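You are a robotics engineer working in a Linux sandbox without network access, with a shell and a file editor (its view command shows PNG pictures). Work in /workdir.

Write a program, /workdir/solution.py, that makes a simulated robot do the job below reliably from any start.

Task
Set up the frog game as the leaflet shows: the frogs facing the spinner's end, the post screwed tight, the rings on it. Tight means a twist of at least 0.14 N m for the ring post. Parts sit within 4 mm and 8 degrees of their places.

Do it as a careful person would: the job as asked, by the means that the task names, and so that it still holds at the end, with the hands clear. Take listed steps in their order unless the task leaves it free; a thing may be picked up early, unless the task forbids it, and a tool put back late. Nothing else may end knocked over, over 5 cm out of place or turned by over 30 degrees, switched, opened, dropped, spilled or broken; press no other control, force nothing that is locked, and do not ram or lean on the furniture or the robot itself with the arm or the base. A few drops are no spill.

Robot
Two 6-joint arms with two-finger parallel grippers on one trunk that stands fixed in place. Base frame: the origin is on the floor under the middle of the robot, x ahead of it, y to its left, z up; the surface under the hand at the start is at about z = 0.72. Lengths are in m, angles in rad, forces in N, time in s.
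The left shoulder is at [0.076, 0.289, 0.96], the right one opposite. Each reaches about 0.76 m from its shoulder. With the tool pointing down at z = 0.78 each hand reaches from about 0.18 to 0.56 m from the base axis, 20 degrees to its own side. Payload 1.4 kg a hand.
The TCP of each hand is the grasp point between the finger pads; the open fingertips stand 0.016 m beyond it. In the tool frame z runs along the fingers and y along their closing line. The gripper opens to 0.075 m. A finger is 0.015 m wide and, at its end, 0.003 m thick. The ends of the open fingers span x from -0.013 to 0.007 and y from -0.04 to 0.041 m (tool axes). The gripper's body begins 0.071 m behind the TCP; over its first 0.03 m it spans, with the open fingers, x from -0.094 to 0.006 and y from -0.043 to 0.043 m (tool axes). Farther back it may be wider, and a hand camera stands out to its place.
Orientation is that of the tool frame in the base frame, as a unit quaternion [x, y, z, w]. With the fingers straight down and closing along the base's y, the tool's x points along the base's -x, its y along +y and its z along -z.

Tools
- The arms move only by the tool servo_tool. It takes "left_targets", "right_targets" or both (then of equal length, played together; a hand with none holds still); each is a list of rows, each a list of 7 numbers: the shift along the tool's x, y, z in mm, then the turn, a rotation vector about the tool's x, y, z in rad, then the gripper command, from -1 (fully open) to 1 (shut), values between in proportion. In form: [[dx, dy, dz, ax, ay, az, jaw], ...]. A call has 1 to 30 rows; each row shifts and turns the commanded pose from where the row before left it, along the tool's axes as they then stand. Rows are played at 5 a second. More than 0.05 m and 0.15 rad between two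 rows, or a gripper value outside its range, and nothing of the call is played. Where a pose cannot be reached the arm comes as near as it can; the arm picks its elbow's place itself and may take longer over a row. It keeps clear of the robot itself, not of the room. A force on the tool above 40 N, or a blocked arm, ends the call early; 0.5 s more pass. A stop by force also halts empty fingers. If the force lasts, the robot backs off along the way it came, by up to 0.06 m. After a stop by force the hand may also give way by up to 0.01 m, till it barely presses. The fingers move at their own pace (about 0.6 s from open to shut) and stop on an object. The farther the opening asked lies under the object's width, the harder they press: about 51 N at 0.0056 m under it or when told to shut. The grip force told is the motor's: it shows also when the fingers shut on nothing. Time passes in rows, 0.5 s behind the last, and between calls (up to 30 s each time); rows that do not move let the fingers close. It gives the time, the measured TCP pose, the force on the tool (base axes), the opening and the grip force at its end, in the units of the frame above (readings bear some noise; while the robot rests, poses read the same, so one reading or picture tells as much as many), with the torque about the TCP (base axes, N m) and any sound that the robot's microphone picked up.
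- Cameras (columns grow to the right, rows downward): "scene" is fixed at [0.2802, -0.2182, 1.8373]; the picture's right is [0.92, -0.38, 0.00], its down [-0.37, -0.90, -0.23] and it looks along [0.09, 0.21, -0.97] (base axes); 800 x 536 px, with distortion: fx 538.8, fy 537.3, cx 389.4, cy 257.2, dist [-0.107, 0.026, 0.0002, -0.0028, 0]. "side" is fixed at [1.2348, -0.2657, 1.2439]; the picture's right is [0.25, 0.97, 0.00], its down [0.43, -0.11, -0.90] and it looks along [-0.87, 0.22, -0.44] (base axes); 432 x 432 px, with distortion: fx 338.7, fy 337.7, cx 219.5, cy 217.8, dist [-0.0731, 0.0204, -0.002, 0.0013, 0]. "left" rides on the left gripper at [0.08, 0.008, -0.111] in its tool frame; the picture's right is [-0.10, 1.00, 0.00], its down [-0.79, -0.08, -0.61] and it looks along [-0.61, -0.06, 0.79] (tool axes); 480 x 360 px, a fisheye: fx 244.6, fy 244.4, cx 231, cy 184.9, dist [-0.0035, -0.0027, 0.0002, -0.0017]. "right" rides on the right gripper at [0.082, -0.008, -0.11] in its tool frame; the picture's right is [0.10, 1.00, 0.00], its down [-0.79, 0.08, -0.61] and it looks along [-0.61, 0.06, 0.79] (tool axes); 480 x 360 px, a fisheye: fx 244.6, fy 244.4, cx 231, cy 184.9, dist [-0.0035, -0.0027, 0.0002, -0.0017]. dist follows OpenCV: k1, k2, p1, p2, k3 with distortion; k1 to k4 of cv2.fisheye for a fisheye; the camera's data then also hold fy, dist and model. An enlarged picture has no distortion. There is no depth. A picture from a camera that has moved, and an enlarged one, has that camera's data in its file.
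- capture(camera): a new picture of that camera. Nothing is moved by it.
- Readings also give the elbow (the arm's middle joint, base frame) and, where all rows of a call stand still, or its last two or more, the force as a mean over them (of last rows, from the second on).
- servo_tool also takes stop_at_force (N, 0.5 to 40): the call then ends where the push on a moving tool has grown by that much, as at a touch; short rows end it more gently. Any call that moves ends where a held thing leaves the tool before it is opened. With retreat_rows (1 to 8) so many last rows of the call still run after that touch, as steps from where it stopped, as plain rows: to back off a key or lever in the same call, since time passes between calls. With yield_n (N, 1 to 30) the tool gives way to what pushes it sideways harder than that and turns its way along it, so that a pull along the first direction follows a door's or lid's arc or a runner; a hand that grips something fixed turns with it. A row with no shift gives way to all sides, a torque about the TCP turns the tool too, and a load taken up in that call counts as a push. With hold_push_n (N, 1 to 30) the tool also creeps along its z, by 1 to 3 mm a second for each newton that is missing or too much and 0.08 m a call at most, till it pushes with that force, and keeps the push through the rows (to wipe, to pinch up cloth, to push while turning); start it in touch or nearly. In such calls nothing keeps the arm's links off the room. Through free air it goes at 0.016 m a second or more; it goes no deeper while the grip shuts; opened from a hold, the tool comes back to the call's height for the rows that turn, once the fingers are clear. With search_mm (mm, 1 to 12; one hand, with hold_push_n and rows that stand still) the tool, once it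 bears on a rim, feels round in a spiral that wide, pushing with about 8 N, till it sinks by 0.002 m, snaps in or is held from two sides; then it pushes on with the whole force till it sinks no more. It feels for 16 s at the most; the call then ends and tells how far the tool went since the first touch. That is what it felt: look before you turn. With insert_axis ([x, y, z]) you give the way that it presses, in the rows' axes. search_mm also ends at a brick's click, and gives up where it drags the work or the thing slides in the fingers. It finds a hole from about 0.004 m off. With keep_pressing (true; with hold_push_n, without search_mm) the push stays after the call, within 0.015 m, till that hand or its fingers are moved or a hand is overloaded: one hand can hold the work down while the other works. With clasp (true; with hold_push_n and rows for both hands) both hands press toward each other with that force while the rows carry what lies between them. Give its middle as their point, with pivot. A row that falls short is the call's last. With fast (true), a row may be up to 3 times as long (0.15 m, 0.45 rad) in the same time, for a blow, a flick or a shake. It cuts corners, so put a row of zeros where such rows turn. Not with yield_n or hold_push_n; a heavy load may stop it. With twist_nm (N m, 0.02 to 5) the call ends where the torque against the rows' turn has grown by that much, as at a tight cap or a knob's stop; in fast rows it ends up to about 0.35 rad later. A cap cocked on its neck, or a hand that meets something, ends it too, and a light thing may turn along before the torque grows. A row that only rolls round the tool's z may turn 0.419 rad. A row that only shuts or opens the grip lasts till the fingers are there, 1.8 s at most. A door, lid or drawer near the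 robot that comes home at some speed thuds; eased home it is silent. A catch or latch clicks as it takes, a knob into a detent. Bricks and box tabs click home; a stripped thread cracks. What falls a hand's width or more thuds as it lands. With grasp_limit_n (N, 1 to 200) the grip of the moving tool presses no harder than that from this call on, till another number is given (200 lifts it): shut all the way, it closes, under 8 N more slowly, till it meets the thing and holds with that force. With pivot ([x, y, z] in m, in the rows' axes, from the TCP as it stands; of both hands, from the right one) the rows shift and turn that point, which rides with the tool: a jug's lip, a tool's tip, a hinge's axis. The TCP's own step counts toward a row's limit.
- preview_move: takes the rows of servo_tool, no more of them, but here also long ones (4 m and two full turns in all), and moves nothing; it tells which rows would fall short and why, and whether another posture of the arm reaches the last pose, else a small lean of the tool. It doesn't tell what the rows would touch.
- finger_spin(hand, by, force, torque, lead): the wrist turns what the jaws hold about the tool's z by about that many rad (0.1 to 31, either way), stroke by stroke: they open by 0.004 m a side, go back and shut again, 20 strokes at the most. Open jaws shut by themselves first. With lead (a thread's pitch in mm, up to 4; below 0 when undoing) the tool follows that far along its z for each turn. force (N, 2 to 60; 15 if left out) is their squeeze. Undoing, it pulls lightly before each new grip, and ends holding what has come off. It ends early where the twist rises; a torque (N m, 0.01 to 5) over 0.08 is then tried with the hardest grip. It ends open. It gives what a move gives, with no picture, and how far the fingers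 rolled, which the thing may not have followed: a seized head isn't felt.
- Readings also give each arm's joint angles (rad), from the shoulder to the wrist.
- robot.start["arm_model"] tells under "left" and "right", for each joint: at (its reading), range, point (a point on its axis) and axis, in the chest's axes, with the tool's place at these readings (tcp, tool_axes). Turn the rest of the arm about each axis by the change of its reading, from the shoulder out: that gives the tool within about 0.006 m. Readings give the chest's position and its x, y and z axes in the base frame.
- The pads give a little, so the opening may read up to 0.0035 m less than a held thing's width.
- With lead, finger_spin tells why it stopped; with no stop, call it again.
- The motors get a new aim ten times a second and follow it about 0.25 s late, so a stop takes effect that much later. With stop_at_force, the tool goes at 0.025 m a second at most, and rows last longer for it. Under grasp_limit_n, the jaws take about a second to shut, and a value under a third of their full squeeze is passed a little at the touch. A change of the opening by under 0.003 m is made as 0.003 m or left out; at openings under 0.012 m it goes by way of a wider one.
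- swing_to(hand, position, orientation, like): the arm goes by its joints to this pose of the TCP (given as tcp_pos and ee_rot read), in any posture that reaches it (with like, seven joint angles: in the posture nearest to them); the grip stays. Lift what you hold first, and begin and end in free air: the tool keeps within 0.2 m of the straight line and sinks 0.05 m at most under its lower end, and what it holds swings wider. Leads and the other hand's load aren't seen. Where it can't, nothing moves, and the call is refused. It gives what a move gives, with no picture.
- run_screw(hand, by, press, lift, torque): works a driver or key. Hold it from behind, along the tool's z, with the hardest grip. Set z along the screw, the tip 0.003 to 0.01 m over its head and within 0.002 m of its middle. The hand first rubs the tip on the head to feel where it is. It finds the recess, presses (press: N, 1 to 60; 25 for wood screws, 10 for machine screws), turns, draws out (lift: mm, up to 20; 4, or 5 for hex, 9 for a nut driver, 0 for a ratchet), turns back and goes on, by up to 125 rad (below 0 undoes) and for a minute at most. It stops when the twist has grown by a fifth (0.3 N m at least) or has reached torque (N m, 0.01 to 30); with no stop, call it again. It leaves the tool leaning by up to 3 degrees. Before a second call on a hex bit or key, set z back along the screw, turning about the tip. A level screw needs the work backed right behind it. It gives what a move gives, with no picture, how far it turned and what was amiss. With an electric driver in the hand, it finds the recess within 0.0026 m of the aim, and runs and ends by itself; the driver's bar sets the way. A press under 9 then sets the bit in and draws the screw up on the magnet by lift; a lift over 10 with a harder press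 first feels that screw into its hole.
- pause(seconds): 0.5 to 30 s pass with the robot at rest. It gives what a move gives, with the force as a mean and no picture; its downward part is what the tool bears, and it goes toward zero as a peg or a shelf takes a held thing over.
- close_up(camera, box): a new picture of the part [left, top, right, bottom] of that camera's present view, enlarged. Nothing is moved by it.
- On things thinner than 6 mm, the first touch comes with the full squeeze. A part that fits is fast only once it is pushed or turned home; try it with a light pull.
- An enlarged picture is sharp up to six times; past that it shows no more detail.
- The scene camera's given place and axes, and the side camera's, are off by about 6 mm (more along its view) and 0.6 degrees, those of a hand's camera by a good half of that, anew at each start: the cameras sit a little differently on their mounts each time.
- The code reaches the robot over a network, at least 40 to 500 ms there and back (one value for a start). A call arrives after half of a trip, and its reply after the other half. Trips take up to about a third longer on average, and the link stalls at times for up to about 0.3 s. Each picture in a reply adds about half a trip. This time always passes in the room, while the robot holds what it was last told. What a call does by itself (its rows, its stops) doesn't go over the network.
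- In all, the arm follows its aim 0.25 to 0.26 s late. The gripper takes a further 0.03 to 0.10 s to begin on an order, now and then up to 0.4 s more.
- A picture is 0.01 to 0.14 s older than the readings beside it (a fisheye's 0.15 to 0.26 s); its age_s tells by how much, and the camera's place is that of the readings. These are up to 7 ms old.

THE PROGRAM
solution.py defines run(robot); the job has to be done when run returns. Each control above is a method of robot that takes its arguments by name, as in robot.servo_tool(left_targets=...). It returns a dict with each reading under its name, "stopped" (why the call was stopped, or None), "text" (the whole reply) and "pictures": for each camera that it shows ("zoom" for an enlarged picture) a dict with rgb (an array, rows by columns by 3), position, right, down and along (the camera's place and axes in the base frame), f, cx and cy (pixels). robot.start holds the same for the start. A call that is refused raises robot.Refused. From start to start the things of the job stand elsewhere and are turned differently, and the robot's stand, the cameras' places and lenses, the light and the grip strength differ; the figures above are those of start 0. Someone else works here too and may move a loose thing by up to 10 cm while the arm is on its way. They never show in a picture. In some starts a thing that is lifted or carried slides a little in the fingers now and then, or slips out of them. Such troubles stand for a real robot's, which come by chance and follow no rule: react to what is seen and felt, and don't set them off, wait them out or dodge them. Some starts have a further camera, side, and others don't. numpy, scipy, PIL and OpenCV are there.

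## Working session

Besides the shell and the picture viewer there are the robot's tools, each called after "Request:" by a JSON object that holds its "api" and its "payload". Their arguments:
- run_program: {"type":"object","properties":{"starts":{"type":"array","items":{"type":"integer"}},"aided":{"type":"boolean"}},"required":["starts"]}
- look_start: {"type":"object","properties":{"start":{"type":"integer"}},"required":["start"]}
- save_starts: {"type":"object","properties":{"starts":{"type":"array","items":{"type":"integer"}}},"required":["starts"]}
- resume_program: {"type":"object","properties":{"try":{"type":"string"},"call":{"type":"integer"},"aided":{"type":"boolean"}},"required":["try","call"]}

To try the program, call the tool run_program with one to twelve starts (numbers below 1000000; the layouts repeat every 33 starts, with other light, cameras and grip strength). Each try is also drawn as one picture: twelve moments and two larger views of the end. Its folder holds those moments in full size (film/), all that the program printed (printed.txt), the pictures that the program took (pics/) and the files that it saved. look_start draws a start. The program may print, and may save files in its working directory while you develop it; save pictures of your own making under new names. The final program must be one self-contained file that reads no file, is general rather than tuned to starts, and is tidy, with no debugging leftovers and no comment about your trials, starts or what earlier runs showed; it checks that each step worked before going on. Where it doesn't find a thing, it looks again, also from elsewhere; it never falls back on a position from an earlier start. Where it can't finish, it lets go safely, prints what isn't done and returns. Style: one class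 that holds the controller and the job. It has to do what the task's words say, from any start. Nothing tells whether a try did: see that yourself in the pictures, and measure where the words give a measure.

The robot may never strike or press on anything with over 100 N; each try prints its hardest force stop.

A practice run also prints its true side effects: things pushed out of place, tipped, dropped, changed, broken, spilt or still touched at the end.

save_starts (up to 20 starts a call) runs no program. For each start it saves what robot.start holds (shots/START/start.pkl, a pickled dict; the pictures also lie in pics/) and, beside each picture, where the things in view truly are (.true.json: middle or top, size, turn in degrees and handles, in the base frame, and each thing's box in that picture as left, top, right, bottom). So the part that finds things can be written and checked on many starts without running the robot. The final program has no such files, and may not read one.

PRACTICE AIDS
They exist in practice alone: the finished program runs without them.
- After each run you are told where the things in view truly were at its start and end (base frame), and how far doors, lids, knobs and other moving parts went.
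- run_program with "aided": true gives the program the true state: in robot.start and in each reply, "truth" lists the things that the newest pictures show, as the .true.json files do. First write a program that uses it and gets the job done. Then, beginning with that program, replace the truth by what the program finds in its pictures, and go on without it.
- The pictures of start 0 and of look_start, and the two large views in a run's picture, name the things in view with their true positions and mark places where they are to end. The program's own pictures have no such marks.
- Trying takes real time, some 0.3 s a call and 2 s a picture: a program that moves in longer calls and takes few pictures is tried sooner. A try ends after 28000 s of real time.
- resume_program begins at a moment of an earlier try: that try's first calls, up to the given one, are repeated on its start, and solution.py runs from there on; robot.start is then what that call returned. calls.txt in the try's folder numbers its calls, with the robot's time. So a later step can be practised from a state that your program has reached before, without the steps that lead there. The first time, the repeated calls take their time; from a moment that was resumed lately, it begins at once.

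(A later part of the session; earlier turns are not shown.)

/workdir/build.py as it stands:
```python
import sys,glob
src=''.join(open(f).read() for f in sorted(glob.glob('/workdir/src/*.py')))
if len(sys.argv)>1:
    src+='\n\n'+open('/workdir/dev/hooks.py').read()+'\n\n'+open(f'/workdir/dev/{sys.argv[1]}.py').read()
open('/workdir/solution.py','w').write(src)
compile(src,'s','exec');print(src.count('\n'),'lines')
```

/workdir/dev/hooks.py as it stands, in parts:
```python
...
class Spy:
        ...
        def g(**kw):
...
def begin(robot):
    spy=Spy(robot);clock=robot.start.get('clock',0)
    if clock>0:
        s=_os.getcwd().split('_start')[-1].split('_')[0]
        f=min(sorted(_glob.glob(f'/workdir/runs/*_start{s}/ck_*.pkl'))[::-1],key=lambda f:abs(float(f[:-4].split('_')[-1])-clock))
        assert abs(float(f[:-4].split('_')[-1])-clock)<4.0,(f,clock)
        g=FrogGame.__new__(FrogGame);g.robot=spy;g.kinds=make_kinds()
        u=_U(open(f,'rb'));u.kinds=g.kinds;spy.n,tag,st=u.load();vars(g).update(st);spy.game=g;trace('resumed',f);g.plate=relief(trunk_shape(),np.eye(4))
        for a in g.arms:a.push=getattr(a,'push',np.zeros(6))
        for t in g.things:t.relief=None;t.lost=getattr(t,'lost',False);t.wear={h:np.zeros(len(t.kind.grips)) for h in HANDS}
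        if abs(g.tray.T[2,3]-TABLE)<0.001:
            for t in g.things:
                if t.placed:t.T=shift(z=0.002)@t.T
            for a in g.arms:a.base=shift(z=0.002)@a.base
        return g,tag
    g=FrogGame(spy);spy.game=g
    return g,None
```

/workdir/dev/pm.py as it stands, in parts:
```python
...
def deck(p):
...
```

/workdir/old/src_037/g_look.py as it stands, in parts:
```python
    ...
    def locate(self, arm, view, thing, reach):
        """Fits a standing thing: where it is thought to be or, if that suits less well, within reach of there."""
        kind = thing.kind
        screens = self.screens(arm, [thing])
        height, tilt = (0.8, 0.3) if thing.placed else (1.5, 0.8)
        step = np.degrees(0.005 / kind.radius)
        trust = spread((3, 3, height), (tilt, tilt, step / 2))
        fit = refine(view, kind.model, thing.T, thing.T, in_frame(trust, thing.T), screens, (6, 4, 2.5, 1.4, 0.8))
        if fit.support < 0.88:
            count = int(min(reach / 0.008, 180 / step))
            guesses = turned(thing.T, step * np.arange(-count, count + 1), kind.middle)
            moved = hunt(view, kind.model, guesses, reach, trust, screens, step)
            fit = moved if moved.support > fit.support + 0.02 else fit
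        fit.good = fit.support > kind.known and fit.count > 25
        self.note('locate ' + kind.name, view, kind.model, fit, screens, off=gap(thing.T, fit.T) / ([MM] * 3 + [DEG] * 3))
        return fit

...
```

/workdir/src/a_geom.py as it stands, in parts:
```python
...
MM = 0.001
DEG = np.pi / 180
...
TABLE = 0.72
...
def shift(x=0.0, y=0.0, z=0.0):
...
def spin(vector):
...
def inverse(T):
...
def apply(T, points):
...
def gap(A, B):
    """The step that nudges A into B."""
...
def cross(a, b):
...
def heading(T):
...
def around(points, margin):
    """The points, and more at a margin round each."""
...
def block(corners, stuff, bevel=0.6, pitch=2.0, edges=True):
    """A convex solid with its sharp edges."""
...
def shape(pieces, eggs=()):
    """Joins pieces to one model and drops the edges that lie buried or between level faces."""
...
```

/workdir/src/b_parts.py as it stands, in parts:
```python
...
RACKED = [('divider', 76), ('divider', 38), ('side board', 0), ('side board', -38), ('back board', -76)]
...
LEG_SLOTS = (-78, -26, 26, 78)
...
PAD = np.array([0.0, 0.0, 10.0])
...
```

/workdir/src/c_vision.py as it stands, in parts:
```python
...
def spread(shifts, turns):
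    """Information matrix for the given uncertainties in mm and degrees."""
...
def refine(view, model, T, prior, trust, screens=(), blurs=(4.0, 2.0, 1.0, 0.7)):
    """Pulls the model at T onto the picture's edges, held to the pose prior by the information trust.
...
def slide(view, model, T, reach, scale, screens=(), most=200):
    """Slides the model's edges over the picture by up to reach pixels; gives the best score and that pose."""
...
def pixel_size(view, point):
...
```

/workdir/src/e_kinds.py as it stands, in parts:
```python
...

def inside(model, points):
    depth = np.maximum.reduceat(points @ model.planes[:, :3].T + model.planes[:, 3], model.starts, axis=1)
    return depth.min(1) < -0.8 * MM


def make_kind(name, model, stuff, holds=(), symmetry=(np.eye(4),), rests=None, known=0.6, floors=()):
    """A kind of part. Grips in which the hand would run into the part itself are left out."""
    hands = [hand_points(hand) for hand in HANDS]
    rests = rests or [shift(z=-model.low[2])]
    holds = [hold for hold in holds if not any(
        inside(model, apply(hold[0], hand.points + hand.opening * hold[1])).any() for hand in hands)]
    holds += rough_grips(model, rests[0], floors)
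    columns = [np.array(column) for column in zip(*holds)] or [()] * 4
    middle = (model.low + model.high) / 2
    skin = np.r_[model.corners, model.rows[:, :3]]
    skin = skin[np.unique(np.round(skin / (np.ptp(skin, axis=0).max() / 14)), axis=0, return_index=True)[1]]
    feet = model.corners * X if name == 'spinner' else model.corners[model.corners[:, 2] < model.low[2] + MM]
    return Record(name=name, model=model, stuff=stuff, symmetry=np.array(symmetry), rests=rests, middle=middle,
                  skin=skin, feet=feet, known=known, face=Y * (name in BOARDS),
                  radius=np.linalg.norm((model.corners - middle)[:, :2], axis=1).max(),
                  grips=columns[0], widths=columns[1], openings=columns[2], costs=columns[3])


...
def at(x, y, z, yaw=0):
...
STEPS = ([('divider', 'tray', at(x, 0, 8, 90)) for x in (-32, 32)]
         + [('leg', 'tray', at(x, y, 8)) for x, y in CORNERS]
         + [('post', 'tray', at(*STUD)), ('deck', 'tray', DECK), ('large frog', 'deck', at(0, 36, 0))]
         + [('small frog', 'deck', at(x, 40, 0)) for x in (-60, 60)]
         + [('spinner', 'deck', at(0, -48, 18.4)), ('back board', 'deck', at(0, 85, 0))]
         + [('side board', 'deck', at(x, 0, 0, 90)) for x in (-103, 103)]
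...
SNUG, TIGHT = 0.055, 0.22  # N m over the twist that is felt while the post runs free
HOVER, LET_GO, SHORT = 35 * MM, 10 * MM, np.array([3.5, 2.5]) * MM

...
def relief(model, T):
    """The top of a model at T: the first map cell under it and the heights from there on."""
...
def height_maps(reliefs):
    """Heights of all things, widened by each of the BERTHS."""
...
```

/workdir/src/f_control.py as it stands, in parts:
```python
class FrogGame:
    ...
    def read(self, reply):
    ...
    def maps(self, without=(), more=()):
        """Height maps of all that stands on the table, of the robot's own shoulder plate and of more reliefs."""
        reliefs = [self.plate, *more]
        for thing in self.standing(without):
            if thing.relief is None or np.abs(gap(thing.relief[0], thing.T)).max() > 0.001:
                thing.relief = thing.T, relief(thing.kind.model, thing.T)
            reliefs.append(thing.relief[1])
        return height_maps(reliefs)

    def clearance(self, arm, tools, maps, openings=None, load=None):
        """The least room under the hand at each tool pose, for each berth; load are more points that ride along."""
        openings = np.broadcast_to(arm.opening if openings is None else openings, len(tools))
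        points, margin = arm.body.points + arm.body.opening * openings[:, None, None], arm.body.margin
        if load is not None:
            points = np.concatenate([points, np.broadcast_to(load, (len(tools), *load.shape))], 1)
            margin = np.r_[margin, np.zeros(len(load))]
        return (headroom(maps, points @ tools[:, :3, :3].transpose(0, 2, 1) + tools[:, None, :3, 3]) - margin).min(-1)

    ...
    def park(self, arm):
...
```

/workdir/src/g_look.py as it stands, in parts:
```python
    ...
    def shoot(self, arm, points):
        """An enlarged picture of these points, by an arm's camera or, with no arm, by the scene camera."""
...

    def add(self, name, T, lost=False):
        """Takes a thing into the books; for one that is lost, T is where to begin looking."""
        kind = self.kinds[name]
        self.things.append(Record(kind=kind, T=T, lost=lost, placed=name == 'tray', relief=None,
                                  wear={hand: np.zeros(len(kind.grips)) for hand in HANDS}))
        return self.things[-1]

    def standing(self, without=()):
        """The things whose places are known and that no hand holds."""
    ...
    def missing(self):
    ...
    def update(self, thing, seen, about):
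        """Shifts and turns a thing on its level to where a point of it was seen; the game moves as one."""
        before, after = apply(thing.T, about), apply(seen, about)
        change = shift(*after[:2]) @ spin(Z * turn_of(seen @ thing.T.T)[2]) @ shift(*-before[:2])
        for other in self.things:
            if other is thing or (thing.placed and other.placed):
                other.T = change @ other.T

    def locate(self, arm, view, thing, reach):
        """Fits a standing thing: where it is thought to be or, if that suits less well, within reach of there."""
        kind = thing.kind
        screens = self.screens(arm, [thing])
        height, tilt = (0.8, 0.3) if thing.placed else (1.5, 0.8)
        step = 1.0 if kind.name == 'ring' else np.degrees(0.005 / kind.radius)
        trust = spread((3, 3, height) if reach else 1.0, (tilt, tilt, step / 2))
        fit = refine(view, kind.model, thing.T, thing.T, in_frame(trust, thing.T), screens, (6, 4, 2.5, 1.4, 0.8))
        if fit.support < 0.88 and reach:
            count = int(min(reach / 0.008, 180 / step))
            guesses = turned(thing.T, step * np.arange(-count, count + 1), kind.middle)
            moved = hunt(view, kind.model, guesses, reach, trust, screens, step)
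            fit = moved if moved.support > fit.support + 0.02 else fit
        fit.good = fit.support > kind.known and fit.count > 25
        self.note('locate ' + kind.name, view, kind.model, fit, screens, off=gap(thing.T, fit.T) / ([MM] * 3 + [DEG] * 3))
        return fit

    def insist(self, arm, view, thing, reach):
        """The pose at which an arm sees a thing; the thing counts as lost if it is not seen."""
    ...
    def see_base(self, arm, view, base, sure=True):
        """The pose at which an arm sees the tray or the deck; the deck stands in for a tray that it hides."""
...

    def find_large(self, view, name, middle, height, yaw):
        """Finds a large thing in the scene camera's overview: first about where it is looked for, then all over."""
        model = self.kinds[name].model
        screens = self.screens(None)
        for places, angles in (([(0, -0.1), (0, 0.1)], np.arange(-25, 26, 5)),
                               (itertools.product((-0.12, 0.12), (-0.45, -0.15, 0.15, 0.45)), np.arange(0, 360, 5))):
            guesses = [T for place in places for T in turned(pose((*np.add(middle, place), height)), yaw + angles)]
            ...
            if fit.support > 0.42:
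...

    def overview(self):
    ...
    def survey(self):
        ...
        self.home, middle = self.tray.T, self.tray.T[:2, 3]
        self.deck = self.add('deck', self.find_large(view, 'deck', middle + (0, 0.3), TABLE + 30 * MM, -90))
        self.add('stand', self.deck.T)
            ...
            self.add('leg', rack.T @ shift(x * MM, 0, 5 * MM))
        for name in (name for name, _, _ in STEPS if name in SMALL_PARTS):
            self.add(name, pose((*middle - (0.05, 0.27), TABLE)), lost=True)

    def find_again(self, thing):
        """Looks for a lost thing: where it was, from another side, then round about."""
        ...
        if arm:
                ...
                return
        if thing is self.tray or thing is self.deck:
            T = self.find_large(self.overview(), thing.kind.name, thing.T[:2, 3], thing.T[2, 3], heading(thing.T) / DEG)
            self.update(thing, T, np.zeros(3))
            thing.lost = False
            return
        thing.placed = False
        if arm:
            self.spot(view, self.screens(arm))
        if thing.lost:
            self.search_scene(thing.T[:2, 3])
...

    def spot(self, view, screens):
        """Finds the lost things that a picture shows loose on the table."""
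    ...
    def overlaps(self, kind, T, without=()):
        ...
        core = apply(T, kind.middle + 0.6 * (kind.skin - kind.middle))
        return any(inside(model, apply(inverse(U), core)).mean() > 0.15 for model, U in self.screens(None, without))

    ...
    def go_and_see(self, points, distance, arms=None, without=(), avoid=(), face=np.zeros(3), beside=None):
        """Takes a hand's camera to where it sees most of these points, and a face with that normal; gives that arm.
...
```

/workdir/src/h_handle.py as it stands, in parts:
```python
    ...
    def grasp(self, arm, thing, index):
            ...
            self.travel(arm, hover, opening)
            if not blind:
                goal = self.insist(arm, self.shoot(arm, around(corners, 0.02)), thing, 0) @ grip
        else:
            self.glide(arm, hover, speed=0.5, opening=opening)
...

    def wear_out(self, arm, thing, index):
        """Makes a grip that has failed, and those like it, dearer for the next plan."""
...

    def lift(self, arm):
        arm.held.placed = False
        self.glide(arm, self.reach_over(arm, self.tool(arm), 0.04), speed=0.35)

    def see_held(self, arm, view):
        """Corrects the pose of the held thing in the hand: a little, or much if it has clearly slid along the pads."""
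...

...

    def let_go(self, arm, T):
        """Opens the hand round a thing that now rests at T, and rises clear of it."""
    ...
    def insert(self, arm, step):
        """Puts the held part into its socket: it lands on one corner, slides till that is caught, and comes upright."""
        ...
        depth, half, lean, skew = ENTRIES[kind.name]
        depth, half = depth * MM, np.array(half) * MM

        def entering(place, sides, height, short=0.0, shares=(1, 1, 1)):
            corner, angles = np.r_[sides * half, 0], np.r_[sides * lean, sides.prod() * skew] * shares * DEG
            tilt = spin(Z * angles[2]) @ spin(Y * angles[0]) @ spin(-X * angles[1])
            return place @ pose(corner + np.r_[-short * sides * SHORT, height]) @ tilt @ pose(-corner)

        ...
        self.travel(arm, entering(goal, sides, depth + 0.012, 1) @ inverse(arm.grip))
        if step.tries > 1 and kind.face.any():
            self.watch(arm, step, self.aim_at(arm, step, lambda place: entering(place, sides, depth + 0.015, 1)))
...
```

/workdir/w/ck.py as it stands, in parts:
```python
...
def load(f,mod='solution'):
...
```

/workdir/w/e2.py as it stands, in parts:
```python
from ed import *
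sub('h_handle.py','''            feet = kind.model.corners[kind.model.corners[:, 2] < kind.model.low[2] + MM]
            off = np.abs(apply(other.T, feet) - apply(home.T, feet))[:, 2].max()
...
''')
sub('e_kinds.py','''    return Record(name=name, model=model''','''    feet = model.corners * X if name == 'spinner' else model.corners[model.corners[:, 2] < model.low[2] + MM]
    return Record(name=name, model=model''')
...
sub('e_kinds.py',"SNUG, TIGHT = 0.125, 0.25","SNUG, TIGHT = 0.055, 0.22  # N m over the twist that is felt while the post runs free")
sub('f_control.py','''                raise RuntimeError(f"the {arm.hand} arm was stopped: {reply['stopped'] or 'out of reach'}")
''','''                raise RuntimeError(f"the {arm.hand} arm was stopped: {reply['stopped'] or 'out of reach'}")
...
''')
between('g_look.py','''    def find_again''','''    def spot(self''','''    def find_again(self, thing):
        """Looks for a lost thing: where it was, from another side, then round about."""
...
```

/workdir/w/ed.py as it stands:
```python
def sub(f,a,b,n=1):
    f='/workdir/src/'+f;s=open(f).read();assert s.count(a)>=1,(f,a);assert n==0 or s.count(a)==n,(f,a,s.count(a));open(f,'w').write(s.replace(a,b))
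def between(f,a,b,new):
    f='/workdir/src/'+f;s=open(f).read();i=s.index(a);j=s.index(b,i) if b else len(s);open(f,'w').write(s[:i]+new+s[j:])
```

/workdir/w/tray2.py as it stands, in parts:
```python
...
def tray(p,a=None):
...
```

View /tmp/m.png

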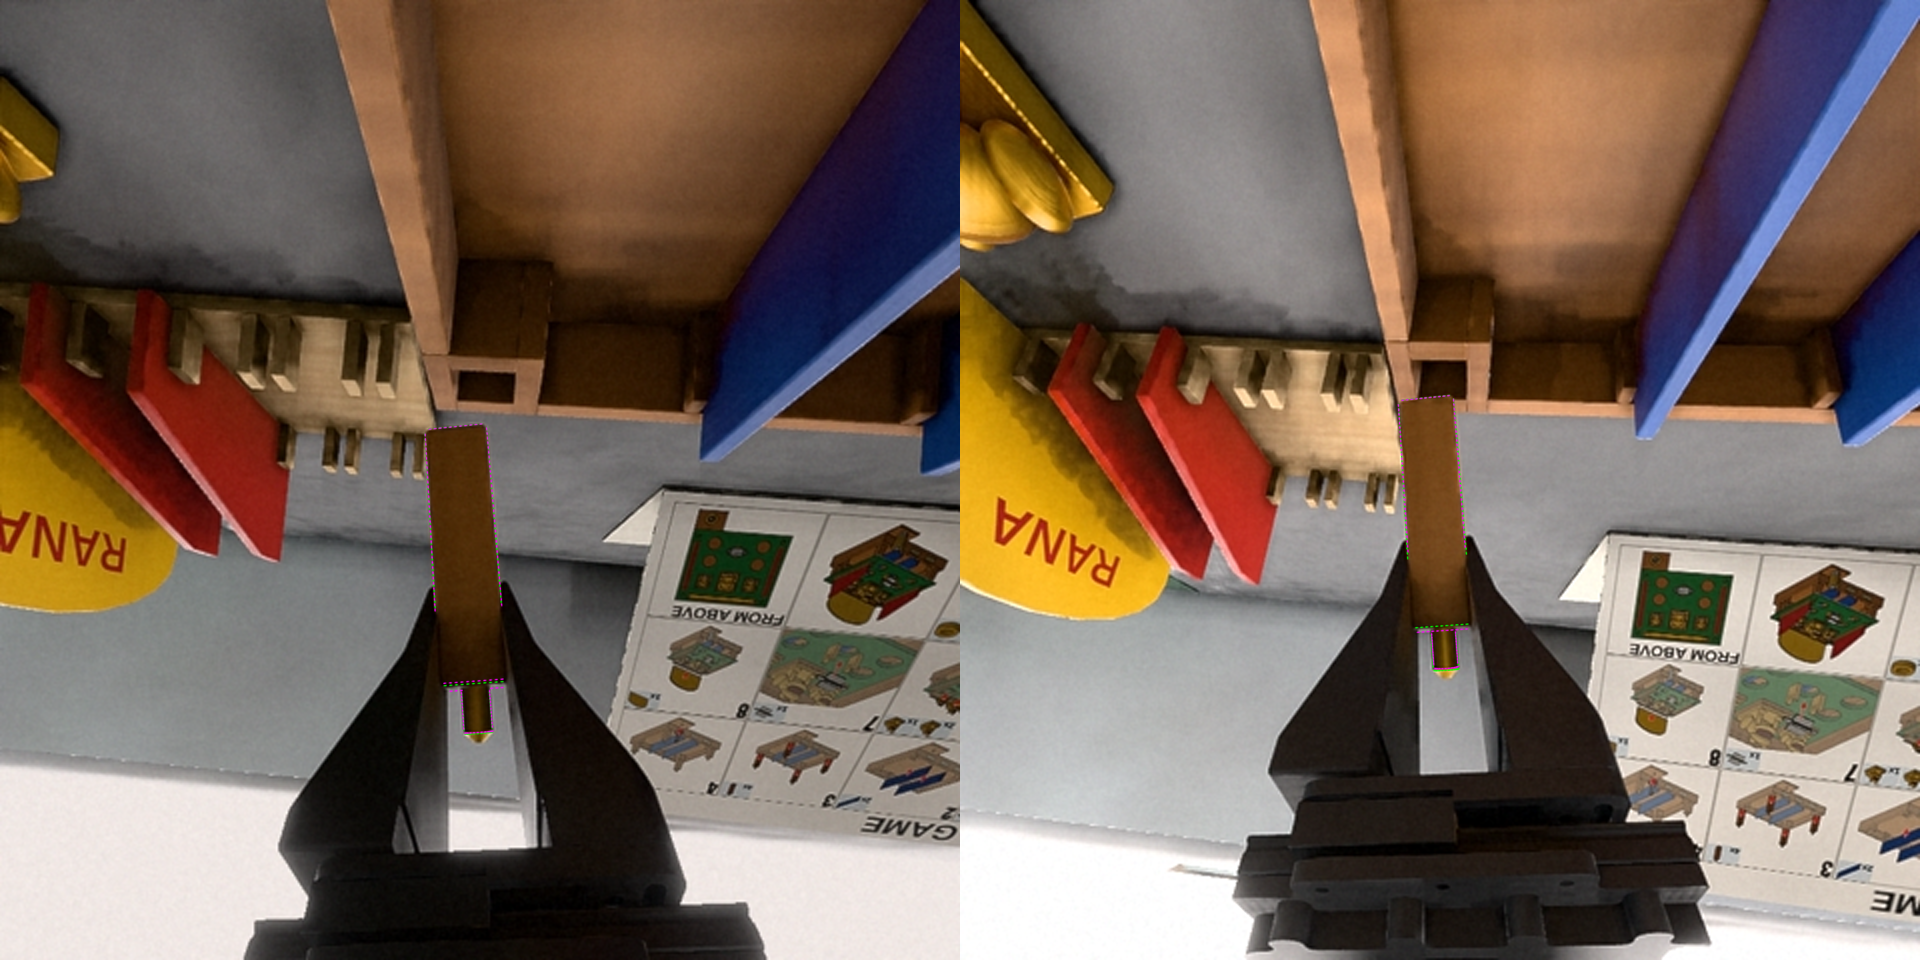

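```bash
cd /workdir && python3 - <<'E'
import sys;sys.path.insert(0,'w')
from ed import *
# 1 lost things stay in the maps
between('f_control.py','        reliefs = [self.plate, *more]','    def clearance','''        for thing in self.standing(without):
            if thing.relief is None or np.abs(gap(thing.relief[0], thing.T)).max() > 0.001:
                thing.relief = thing.T, relief(thing.kind.model, thing.T)
        last_seen = [thing for thing in self.missing() if thing.relief]
        return height_maps([self.plate, *more] + [thing.relief[1] for thing in self.standing(without) + last_seen])

''')
sub('f_control.py','"""Height maps of all that stands on the table, of','"""Height maps of all that stands or last stood on the table, of')
sub('f_control.py',"of the robot's own shoulder plate and of more reliefs.","of the robot's own trunk and of more reliefs.")
sub('h_handle.py','''        arm.held.placed = False
''','''        arm.held.placed, arm.held.rack, arm.held.relief = False, None, None
''')
# 2 edge-on look
sub('h_handle.py','''            if not blind:
                goal = self.insist(arm, self.shoot(arm, around(corners, 0.02)), thing, 0) @ grip
''','''            if not blind:
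                goal = self.see_edge_on(arm, thing, seen) @ grip
''')
sub('h_handle.py','''    def wear_out(self''','''    def see_edge_on(self, arm, board, T):
        """The pose T of a board, corrected across its thickness by a look along it."""
        model, screens = board.kind.model, self.screens(arm, [board])
        view = self.shoot(arm, around(apply(T, model.corners), 0.02))
        fit = max((refine(view, model, U, U, spread((0.7, 3, 0.7), (0.7, 0.3, 1)), screens, (6, 4, 2.5, 1.4, 0.8))
                   for U in (T @ shift(y=y * MM) for y in range(-6, 7, 3))), key=lambda fit: fit.support)
        self.note('edge-on', view, model, fit, screens, off=gap(T, fit.T) / ([MM] * 3 + [DEG] * 3))
        return fit.T if fit.support > board.kind.known and fit.count > 25 else T

    def wear_out(self''')
sub('g_look.py','''trust = spread((3, 3, height) if reach else 1.0, (tilt, tilt, step / 2))''','''trust = spread((3, 3, height), (tilt, tilt, step / 2))''')
sub('g_look.py','''if fit.support < 0.88 and reach:''','''if fit.support < 0.88:''')
# 3 self collision
between('e_kinds.py','def inside','def make_kind','''def outside(model, points):
    """How far points lie outside a model's solids, at the least."""
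    return np.maximum.reduceat(points @ model.planes[:, :3].T + model.planes[:, 3], model.starts, axis=1).min(1)


''')
sub('e_kinds.py','''        inside(model, apply(hold[0], hand.points + hand.opening * hold[1])).any() for hand in hands)]''',
'''        np.any(outside(model, apply(hold[0], hand.points + hand.opening * hold[1]))
               < np.where(hand.opening.any(1), -0.8 * MM, 4 * MM)) for hand in hands)]''')
sub('g_look.py','''any(inside(model, apply(inverse(U), core)).mean() > 0.15 for model, U in self.screens(None, without))''',
'''any(np.mean(outside(model, apply(inverse(U), core)) < -0.8 * MM) > 0.15
                   for model, U in self.screens(None, without))''')
# 4 racks
sub('g_look.py','''    def add(self, name, T, lost=False):
        """Takes a thing into the books; for one that is lost, T is where to begin looking."""''','''    def add(self, name, T, lost=False, rack=None):
        """Takes a thing, and the name of its rack, into the books; for one that is lost, T is where to begin looking."""''')
sub('g_look.py','''placed=name == 'tray', relief=None,''','''placed=name == 'tray', rack=rack, relief=None,''')
sub('g_look.py','''the game moves as one."""''','''the game or a rack moves as one."""''')
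sub('g_look.py','''            if other is thing or (thing.placed and other.placed):
                other.T = change @ other.T
''','''            if other is thing or (thing.placed and other.placed) or (thing.rack and other.rack == thing.rack):
                other.T = change @ other.T
''')
sub('g_look.py','''    def find_large(self, view, name, middle, height, yaw):
        """Finds a large thing in the scene camera's overview: first about where it is looked for, then all over."""
        model = self.kinds[name].model
        screens = self.screens(None)
''','''    def find_large(self, view, name, middle, height, yaw, model=None, without=()):
        """Finds a large thing in the scene camera's overview: first about where it is looked for, then all over."""
        model, screens = model or self.kinds[name].model, self.screens(None, without)
''')
between('g_look.py',"        self.deck = self.add('deck'","        for name in (name for name, _, _ in STEPS","""        T = self.find_large(view, 'deck', middle + (0, 0.3), TABLE + 30 * MM, -90)
        self.deck = self.add('deck', T, rack='stand')
        self.add('stand', T, rack='stand')
        T = self.find_large(view, 'full rack', middle + (0.05, -0.25), TABLE, 0)
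        for name, y, z in [('rack', 0, 0)] + [(name, y, 6) for name, y in RACKED]:
            self.add(name, T @ at(0, y, z), rack='rack')
        T = self.find_large(view, 'full leg rack', middle + (-0.15, 0.27), TABLE, -90)
        for name, x, z in [('leg rack', 0, 0)] + [('leg', x, 5) for x in LEG_SLOTS]:
            self.add(name, T @ at(x, 0, z), rack='leg rack')
""")
between('g_look.py',"        if thing is self.tray or thing is self.deck:","        if arm:\n            self.spot(view","""        if thing is self.tray or thing is self.deck:
            self.find_moved([thing])
            thing.lost = False
            return
        if thing.rack and self.find_moved([other for other in self.things if other.rack == thing.rack]):
            thing.lost = False
            return
        thing.placed, thing.rack = False, None
""")
sub('g_look.py','''    def find_again(self, thing):''','''    def find_moved(self, group):
        """Finds a large thing anew, or a rack with what stands in it; gives whether it has moved."""
        first, old = group[0], group[0].T
        model = first.kind.model if len(group) == 1 else shape(
            [block(apply(inverse(old) @ thing.T, hull) / MM, thing.kind.stuff, pitch=3)
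             for thing in group for hull in thing.kind.model.hulls[:None if thing is first else 1]])
        T = self.find_large(self.overview(), first.kind.name, old[:2, 3], old[2, 3], heading(old) / DEG, model,
                            [thing for thing in self.things if thing.placed and first.placed] + group)
        self.update(first, T, np.zeros(3))
        return np.abs(apply(T, model.corners) - apply(old, model.corners)).max() > 0.015

    def find_again(self, thing):''')
# 5 short
sub('e_kinds.py','''HOVER, LET_GO, SHORT = 35 * MM, 10 * MM, np.array([3.5, 2.5]) * MM''','''HOVER, LET_GO = 35 * MM, 10 * MM''')
sub('h_handle.py','''        depth, half = depth * MM, np.array(half) * MM
''','''        depth, half = depth * MM, np.array(half) * MM
        inset = np.array((3.5, 2.5) if kind.face.any() else (4.2, 4.2)) * MM
''')
sub('h_handle.py','''-short * sides * SHORT''','''-short * sides * inset''')
# 6, 7
between('h_handle.py','    def see_held','    def let_go','''    def in_hand(self, arm, shifts, turns):
        """Information on the held thing's pose, from how far it may shift and turn about the pads (tool axes)."""
        slopes = np.eye(6)
        slopes[:3, 3:] = np.cross(np.eye(3), apply(inverse(arm.taken), PAD * MM)).T
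        slopes = np.kron(np.eye(2), arm.taken[:3, :3]) @ slopes
        return slopes.T @ spread(shifts, turns) @ slopes

    def see_held(self, arm, view):
        """Corrects the pose of the held thing in the hand: a little, or much if it has clearly slid along the pads."""
        kind, tool, screens = arm.held.kind, self.tool(arm), self.screens(arm, self.things)
        T = tool @ arm.taken
        fit, slid = [refine(view, kind.model, T, T, trust, screens, blurs) for trust, blurs in (
            (self.in_hand(arm, (1.2, 0.4, 1.5), (0.4, 0.5, 0.4)), (4, 2.5, 1.5, 0.8)),
            (self.in_hand(arm, (4, 0.4, 4), (0.5, 4, 0.5)), (12, 8, 5, 3, 2, 1.3, 0.8)))]
        doubt = 0.035 + 0.6 * np.linalg.norm(gap(T, slid.T)[3:])
        if slid.support > max(fit.support + doubt, 0.45) and not kind.face.any():
            fit, arm.taken = slid, inverse(tool) @ slid.T
        self.note('held ' + kind.name, view, kind.model, fit, screens, off=gap(T, fit.T) / ([MM] * 3 + [DEG] * 3), slid=fit is slid)
        if fit.support > 0.45:
            arm.grip = inverse(tool) @ fit.T
        arm.held.T = tool @ arm.grip

    def watch(self, arm, step, goal):
        """Has the other arm see from the side how a part sits in this hand, over its place at goal."""
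        kind, tool = arm.held.kind, self.tool(arm)
        T = tool @ arm.grip
        other = self.go_and_see(apply(T, kind.skin), 0.28, [other for other in self.arms if other is not arm],
                                face=tool[:3, 1], beside=apply(tool, arm.body.points))
        if other:
            view = self.shoot(other, around(apply(goal, kind.model.corners), max(0.05, 0.1 - kind.radius)))
            tool = self.see_base(other, view, step.base) @ step.place @ inverse(goal) @ tool
            T, trust = tool @ arm.grip, self.in_hand(arm, (12, 0.5, 12), (0.5, 8, 0.5))
            guesses = [tool @ at(*PAD) @ spin(Y * angle * DEG) @ at(*-PAD) @ arm.grip for angle in range(-16, 17, 4)]
            screens, reach = self.screens(other, [arm.held]), 0.012 / pixel_size(view, T[:3, 3])
            fit = max((refine(view, kind.model, slide(view, kind.model, U, reach, 3, screens)[1], U, trust, screens,
                              (6, 4, 2.5, 1.4, 0.8)) for U in guesses), key=lambda fit: fit.support)
            self.note('watch', view, kind.model, fit, screens, off=gap(T, fit.T) / ([MM] * 3 + [DEG] * 3))
            if fit.support > 0.5:
                arm.grip = arm.taken = inverse(tool) @ fit.T
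            self.park(other)

''')
sub('h_handle.py','''if step.tries > 1 and kind.face.any():''','''if step.tries > (1 if kind.face.any() else 2):''')
s=open('dev/hooks.py').read()
s=s.replace("""        if abs(g.tray.T[2,3]-TABLE)<0.001:""","""        for t in g.things:
            if not hasattr(t,'rack'):t.rack=None if t.placed else {'divider':'rack','side board':'rack','back board':'rack','rack':'rack','leg':'leg rack','leg rack':'leg rack','deck':'stand','stand':'stand'}.get(t.kind.name)
        if abs(g.tray.T[2,3]-TABLE)<0.001:""")
open('dev/hooks.py','w').write(s)
E
python3 build.py p3; grep -n "inside(" src/*.py; cat dev/core.py; (OMP_NUM_THREADS=1 python3 w/full.py real "[0,1,2,3,4,5]" -v & OMP_NUM_THREADS=1 python3 w/full.py real "[6,7,8,9,10,11]" -v ; wait)
```

```text
2316 lines
import glob as _g
exec(compile(''.join(open(_f).read() for _f in sorted(_g.glob('/workdir/src/*.py'))),'src','exec'))
def told(r,h): return pose_read(r,h)
np.set_printoptions(precision=3,suppress=True,linewidth=170)
0 ok 34s [457.  -5.] di:r1/26 di:r1/18 le:l1/26 le:r2/34 le:l1/26 le:l1/2 po:r10/19>r5/48>r1/0 de:l1/18 la:r6/26 sm:r3/42 sm:r5/2>r2/18 sp:r2/10 ba:r3/58 si:r2/34 si:r1/18 ri:r1/16 ri:r2/16
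6 ok 44s [509.   2.] DRAGr20 [-8. -7.] -4 RESCUE small frog di:r2/26 di:r2/34 le:l2/34 le:r3/50 le:l2/26 le:l1/2 po:r9/8>r5/48>r1/0 de:l1/26 la:r2/42 sm:l2/42 sm:r5/18 sp:r2/20 ba:r4/66 si:r3/50 si:r1/26 ri:r1/8 ri:r2/43 ri:r2/43
1 ok 26s [442.  60.] di:r2/34 di:r2/26 le:l1/6 le:r2/42 le:l1/10 le:l1/2 po:r5/48>r1/0 de:l1/10 la:r5/26 sm:l4/10 sm:r3/18 sp:r2/20 ba:r3/58 si:r3/50 si:r1/26 ri:r1/8 ri:r1/8 ri:r1/8
7 ok 50s [517. 152.] DRAGl50 [-27.   2.] -11 di:l3/50 di:r3/50 le:l1/26 le:l2/34 le:l1/2 le:l1/2 po:r11/3>l8/48>l3/0 de:l1/18 la:l1/26 sm:l4/34 sm:r5/6>l2/18 sp:r10/26R>l2/10 ba:r4/58 si:l4/58 si:r2/34 ri:r1/8 ri:r1/8 ri:r1/0 ri:r1/0
2 ok 39s [515.  89.] DRAGl30 [-29.  -5.] 2 di:r2/42 di:r2/42 le:l1/26 le:l2/42 le:l1/18 le:l1/2 po:r9/3>r6/48>r1/0 de:l1/18 sm:r6/26>l2/34 sp:l3/20 ba:r5/74 si:r4/58 si:r2/34 ri:r1/8 ri:r1/8 ri:r1/8 ri:r2/8
8 ok 33s [459. 103.] di:l2/26 di:r2/26 le:l1/18 le:l2/34 le:l1/10 le:l1/2 po:r11/33>l6/48>l1/0 de:l1/10 la:r3/42 sm:l2/26 sm:r5/2>l2/26 sp:r3/30 ba:r4/66 si:l3/50 si:r1/18 ri:r1/8 ri:r1/16 ri:r2/16
3 ok 30s [417. 104.] di:l2/34 di:r1/26 le:l1/6 le:l2/26 le:l1/2 le:l1/6 po:r9/17>r6/48>r1/0 de:l1/10 la:r2/42 sm:l3/6 sm:l5/42 sp:r2/30 ba:r3/50 si:l4/58 si:r1/18 ri:r2/0 ri:r2/0 ri:r2/0
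9 ok 38s [450.   5.] RESCUE large frog di:r1/26 di:r1/18 le:l1/14 le:r2/42 le:l1/18 le:l1/2 po:r9/8>r6/48>r1/0 de:l1/18 la:l2/26 sm:r6/2>r2/34 sm:r2/18 sp:r2/20 ba:r3/58 si:r2/34 si:r1/18 ri:r1/8 ri:r2/16 ri:r2/16
4 ok 42s [493.  97.] DRAGl30 [-23. -19.] 1 di:r2/34 di:r2/34 le:l1/18 le:l2/42 le:l1/18 le:l1/2 po:r9/8>r5/48>r1/0 de:l1/18 la:r3/42 sm:r6/2>l3/42 sm:r7/34 sp:r2/30 ba:r4/74 si:r3/58 si:r2/34 ri:r1/8 ri:r1/8 ri:r1/8 ri:r1/16
10 ok 21s [512.  55.] DRAGr30 [-27. -11.] -2 di:r2/34 di:r2/34 le:l1/26 le:l3/50 le:l1/18 le:l1/2 po:r11/19>r6/48>r1/0 de:l1/18 la:r5/42 sm:l3/42 sm:r2/34 sp:r3/40 ba:r4/66 si:r3/58 si:r1/26 ri:r1/8 ri:r2/43 ri:r2/43
5 ok 32s [513. 158.] DRAGl50 [-34.   8.] -10 di:l2/34 di:l2/42 le:l1/26 le:l1/26 le:l1/10 le:l1/2 po:r18/35R>l8/48>l3/0 de:l1/18 la:r5/26>l1/26 sm:r5/18>l2/26 sm:r3/42 sp:r6/10>l2/40 ba:r4/58 si:l3/50 si:r2/34 ri:r1/8 ri:r1/8 ri:r1/0
11 ok 25s [568.  -5.] DRAGr50 [-31. -10.] -10 di:r2/42 di:r2/34 le:l2/42 le:l5/2>r2/34 le:l2/34 le:l1/6 po:r10/19>l6/48>r1/0 de:l2/26 la:r5/42 sm:r4/50 sm:r2/34 sp:r3/40 ba:r4/74 si:r4/58 si:r2/42 ri:r1/8 ri:r1/8 ri:r2/8 ri:r2/43
```

```bash
cd /workdir && python3 - <<'E'
import sys;sys.path.insert(0,'w')
from ed import *
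sub('g_look.py','''            self.find_moved([thing])
''','''            self.find_moved([self.deck if self.deck.placed else thing])
''')
E
python3 build.py p3
```

```text
2316 lines
```

Request:
{"api": "run_program", "payload": {"starts": [3]}}

```text
start 3: the program crashed; ended at 466 s after 208 calls; force stops 0; side effects: none; picture: runs/040_start3/film.png
truly, at the start (base frame, m): green game deck middle [0.452, 0.384, 0.76], turned -99.0 degrees; blue lane divider middle [0.487, -0.08, 0.748], turned 4.0 degrees; red side board middle [0.492, -0.155, 0.763], turned 4.0 degrees; blue lane divider middle [0.489, -0.117, 0.748], turned 4.0 degrees; red side board middle [0.495, -0.193, 0.763], turned 4.0 degrees; yellow back board middle [0.498, -0.231, 0.783], turned 4.0 degrees; game leg middle [0.266, 0.443, 0.77], turned -98.0 degrees; game leg middle [0.259, 0.392, 0.77], turned -98.0 degrees; game leg middle [0.252, 0.34, 0.77], turned -98.0 degrees; game leg middle [0.244, 0.289, 0.77], turned -98.0 degrees; large brass frog middle [0.477, -0.378, 0.749], turned -111.0 degrees; small brass frog middle [0.216, -0.114, 0.742], turned 173.0 degrees; small brass frog middle [0.306, -0.124, 0.742], turned 2.0 degrees; paddle spinner middle [0.373, -0.371, 0.73], turned -75.0 degrees; brass throwing ring middle [0.207, 0.018, 0.724], turned -178.0 degrees; brass throwing ring middle [0.43, -0.289, 0.724], turned 41.0 degrees
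truly, at the end (base frame, m): green game deck middle [0.452, 0.384, 0.76], turned -99.0 degrees; blue lane divider middle [0.404, 0.068, 0.752], turned 0.0 degrees; red side board middle [0.493, -0.156, 0.763], turned 5.0 degrees; blue lane divider middle [0.405, 0.132, 0.752], turned 0.0 degrees; red side board middle [0.495, -0.194, 0.763], turned 5.0 degrees; yellow back board middle [0.498, -0.232, 0.783], turned 5.0 degrees; game leg middle [0.488, -0.003, 0.775], turned -180.0 degrees; game leg middle [0.322, -0.003, 0.775], turned -90.0 degrees; game leg middle [0.322, 0.203, 0.775], turned 180.0 degrees; game leg middle [0.488, 0.203, 0.775], turned 0.0 degrees; large brass frog middle [0.477, -0.378, 0.749], turned -111.0 degrees; small brass frog middle [0.216, -0.114, 0.742], turned 173.0 degrees; small brass frog middle [0.306, -0.124, 0.742], turned 2.0 degrees; paddle spinner middle [0.373, -0.371, 0.73], turned -75.0 degrees; brass throwing ring middle [0.207, 0.018, 0.724], turned -178.0 degrees; brass throwing ring middle [0.43, -0.289, 0.724], turned 41.0 degrees
FAILED the right arm was stopped: out of reach
Traceback (most recent call last):
  File "solution.py", line 2315, in run
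    g.persist(g.retire)
    ~~~~~~~~~^^^^^^^^^^
  File "solution.py", line 2173, in persist
    if action(*arguments):
       ~~~~~~^^^^^^^^^^^^
  File "solution.py", line 2208, in retire
    self.park(arm)
    ~~~~~~~~~^^^^^
  File "solution.py", line 1204, in park
    self.travel(arm, pose((0.15, 0.53 * side, 1.02), turn(Z * side * 1.2) @ turn(-Y * 0.3) @ DOWN))
    ~~~~~~~~~~~^^^^^^^^^^^^^^^^^^^^^^^^^^^^^^^^^^^^^^^^^^^^^^^^^^^^^^^^^^^^^^^^^^^^^^^^^^^^^^^^^^^^
  File "solution.py", line 1199, in travel
    self.follow(arm, path, np.interp(room_along(path), (0.005, 0.03), (0.4, 1.0)), opening)
    ~~~~~~~~~~~^^^^^^^^^^^^^^^^^^^^^^^^^^^^^^^^^^^^^^^^^^^^^^^^^^^^^^^^^^^^^^^^^^^^^^^^^^^^
  File "solution.py", line 1096, in follow
    self.play(arm, np.array([np.interp(ends, way, column) for column in path.T]).T, openings=opening)
    ~~~~~~~~~^^^^^^^^^^^^^^^^^^^^^^^^^^^^^^^^^^^^^^^^^^^^^^^^^^^^^^^^^^^^^^^^^^^^^^^^^^^^^^^^^^^^^^^^
  File "solution.py", line 1067, in play
    self.send(arm, self.rows(arm, aims, loads, openings))
    ~~~~~~~~~^^^^^^^^^^^^^^^^^^^^^^^^^^^^^^^^^^^^^^^^^^^^
  File "solution.py", line 1075, in send
    raise RuntimeError(f"the {arm.hand} arm was stopped: {reply['stopped'] or 'out of reach'}")
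RuntimeError: the right arm was stopped: out of reach
```

```bash
cd /workdir; grep -E "TROUBLE|plan|drag|pull|watch|checkpoint|edge-on|REPLY" runs/040*/trace.txt | cut -c1-170; awk '/checkpoint 6 /,/Traceback/' runs/040*/trace.txt | cut -c1-170; python3 - <<'E'
import pickle,glob,numpy as np
np.set_printoptions(precision=2,suppress=True,linewidth=170)
L=pickle.load(open(glob.glob('/workdir/runs/040*/log.pkl')[0],'rb'))
for e in L[-14:]:
    r=e['reply']
    if e['call']=='servo_tool':print(e['n'],r['stopped'],np.array(r['right_tcp_pos']),np.array(r['right_joint angles']),[l[:300] for l in r['text'].split('\n') if 'reach' in l])
E
```

```text
== checkpoint -1 call 33 cpu 59
== checkpoint 0 call 33 cpu 59
[33 110s] plan divider hand=right cost=1.78 rest=False tilt=26.0 rough=False
[37 122s] edge-on sup=0.76 n=232 sh=1.00 off=[ 1.78  1.66  1.09 -1.49 -0.08  0.3 ]
[63 167s] watch sup=0.85 n=141 sh=0.52 off=[-5.22 -0.15 -7.76  0.19  9.73 -0.11]
== checkpoint 1 call 77 cpu 72
[77 194s] plan divider hand=right cost=1.32 rest=False tilt=18.0 rough=False
[81 202s] edge-on sup=0.84 n=208 sh=0.96 off=[ 1.71  1.01  0.22 -0.36  0.23 -0.09]
== checkpoint 2 call 100 cpu 78
[100 231s] plan leg hand=left cost=1.21 rest=False tilt=6.0 rough=False
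== checkpoint 3 call 119 cpu 82
[119 269s] plan leg hand=left cost=1.64 rest=False tilt=26.0 rough=False
== checkpoint 4 call 138 cpu 85
[138 301s] plan leg hand=left cost=0.83 rest=False tilt=2.0 rough=False
== checkpoint 5 call 159 cpu 90
[159 336s] plan leg hand=left cost=0.63 rest=False tilt=2.0 rough=False
== checkpoint 6 call 178 cpu 94
[178 369s] plan post hand=right cost=10.53 rest=True tilt=16.73 rough=False
[192 406s] plan post hand=right cost=5.45 rest=True tilt=47.5 rough=False
[193 421s] TROUBLE the right arm was stopped: out of reach 
[194 422s] plan post hand=right cost=5.45 rest=True tilt=47.5 rough=False
[195 432s] TROUBLE the right arm was stopped: out of reach 
[196 433s] plan post hand=right cost=5.45 rest=True tilt=47.5 rough=False
[197 442s] TROUBLE the right arm was stopped: out of reach 
[198 444s] plan post hand=right cost=5.45 rest=True tilt=47.5 rough=False
[199 453s] TROUBLE the right arm was stopped: out of reach 
    g.complete(STEPS[k]);checkpoint(g,k+1)
    self.pick_up(plan)
    if self.grasp(arm, plan.thing, plan.grip):
[201 456s] TROUBLE the right arm was stopped: out of reach 
[203 459s] TROUBLE the right arm was stopped: out of reach 
[205 462s] TROUBLE the right arm was stopped: out of reach 
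[207 465s] TROUBLE the right arm was stopped: out of reach 
== checkpoint 6 call 178 cpu 94
[178 369s] plan post hand=right cost=10.53 rest=True tilt=16.73 rough=False
[181 388s] locate post sup=0.90 n=205 sh=1.00 off=[ 1.14  1.93 -2.77  1.5   0.82 -0.24]
[184 392s] at grip miss=[-0.22  0.29 -0.79 -0.08  0.11 -0.1 ]
[185 393s] shut width=10.2 force=53.0 miss=[ 0.11  0.41 -0.92  0.02  0.23  0.  ]
[188 400s] held post sup=0.91 n=151 sh=0.74 off=[ 0.04  0.06  0.3   0.05 -0.14  0.04] slid=False
[192 406s] plan post hand=right cost=5.45 rest=True tilt=47.5 rough=False
[193 421s] TROUBLE the right arm was stopped: out of reach 
[194 422s] plan post hand=right cost=5.45 rest=True tilt=47.5 rough=False
[195 432s] TROUBLE the right arm was stopped: out of reach 
[196 433s] plan post hand=right cost=5.45 rest=True tilt=47.5 rough=False
[197 442s] TROUBLE the right arm was stopped: out of reach 
[198 444s] plan post hand=right cost=5.45 rest=True tilt=47.5 rough=False
[199 453s] TROUBLE the right arm was stopped: out of reach 
Traceback (most recent call last):
187 None [ 0.28 -0.18  0.77] [ 0.28  0.16  0.    2.85 -0.19  1.49  1.86] []
189 None [ 0.28 -0.17  0.76] [ 0.29  0.25  0.    2.84 -0.29  1.48  1.86] []
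190 None [ 0.28 -0.18  0.75] [ 0.29  0.3   0.    2.86 -0.35  1.49  1.86] []
191 None [ 0.28 -0.18  0.75] [ 0.29  0.3   0.    2.85 -0.35  1.49  1.87] []
192 None [ 0.28 -0.18  0.78] [ 0.28  0.09  0.    2.83 -0.12  1.49  1.86] []
193 None [ 0.2  -0.2   0.84] [ 0.15 -0.31  0.    2.73  0.52  1.17  0.43] ["right hand out of reach, approached as far as the arm can: row 25 (row 25: the arm would meet the robot's body; short by 0.002 m and 0.052 rad)"]
195 None [ 0.2  -0.2   0.84] [ 0.15 -0.31  0.    2.73  0.53  1.17  0.42] ["right hand out of reach, approached as far as the arm can: row 1 (row 1: the arm would meet the robot's body; short by 0.011 m and 0.0 rad)"]
197 None [ 0.2  -0.2   0.84] [ 0.15 -0.31  0.    2.73  0.53  1.17  0.42] ["right hand out of reach, approached as far as the arm can: row 1 (row 1: the arm would meet the robot's body; short by 0.012 m and 0.017 rad)"]
199 None [ 0.2  -0.2   0.84] [ 0.15 -0.31  0.    2.73  0.53  1.17  0.42] ["right hand out of reach, approached as far as the arm can: row 1 (row 1: the arm would meet the robot's body; short by 0.012 m and 0.017 rad)"]
```

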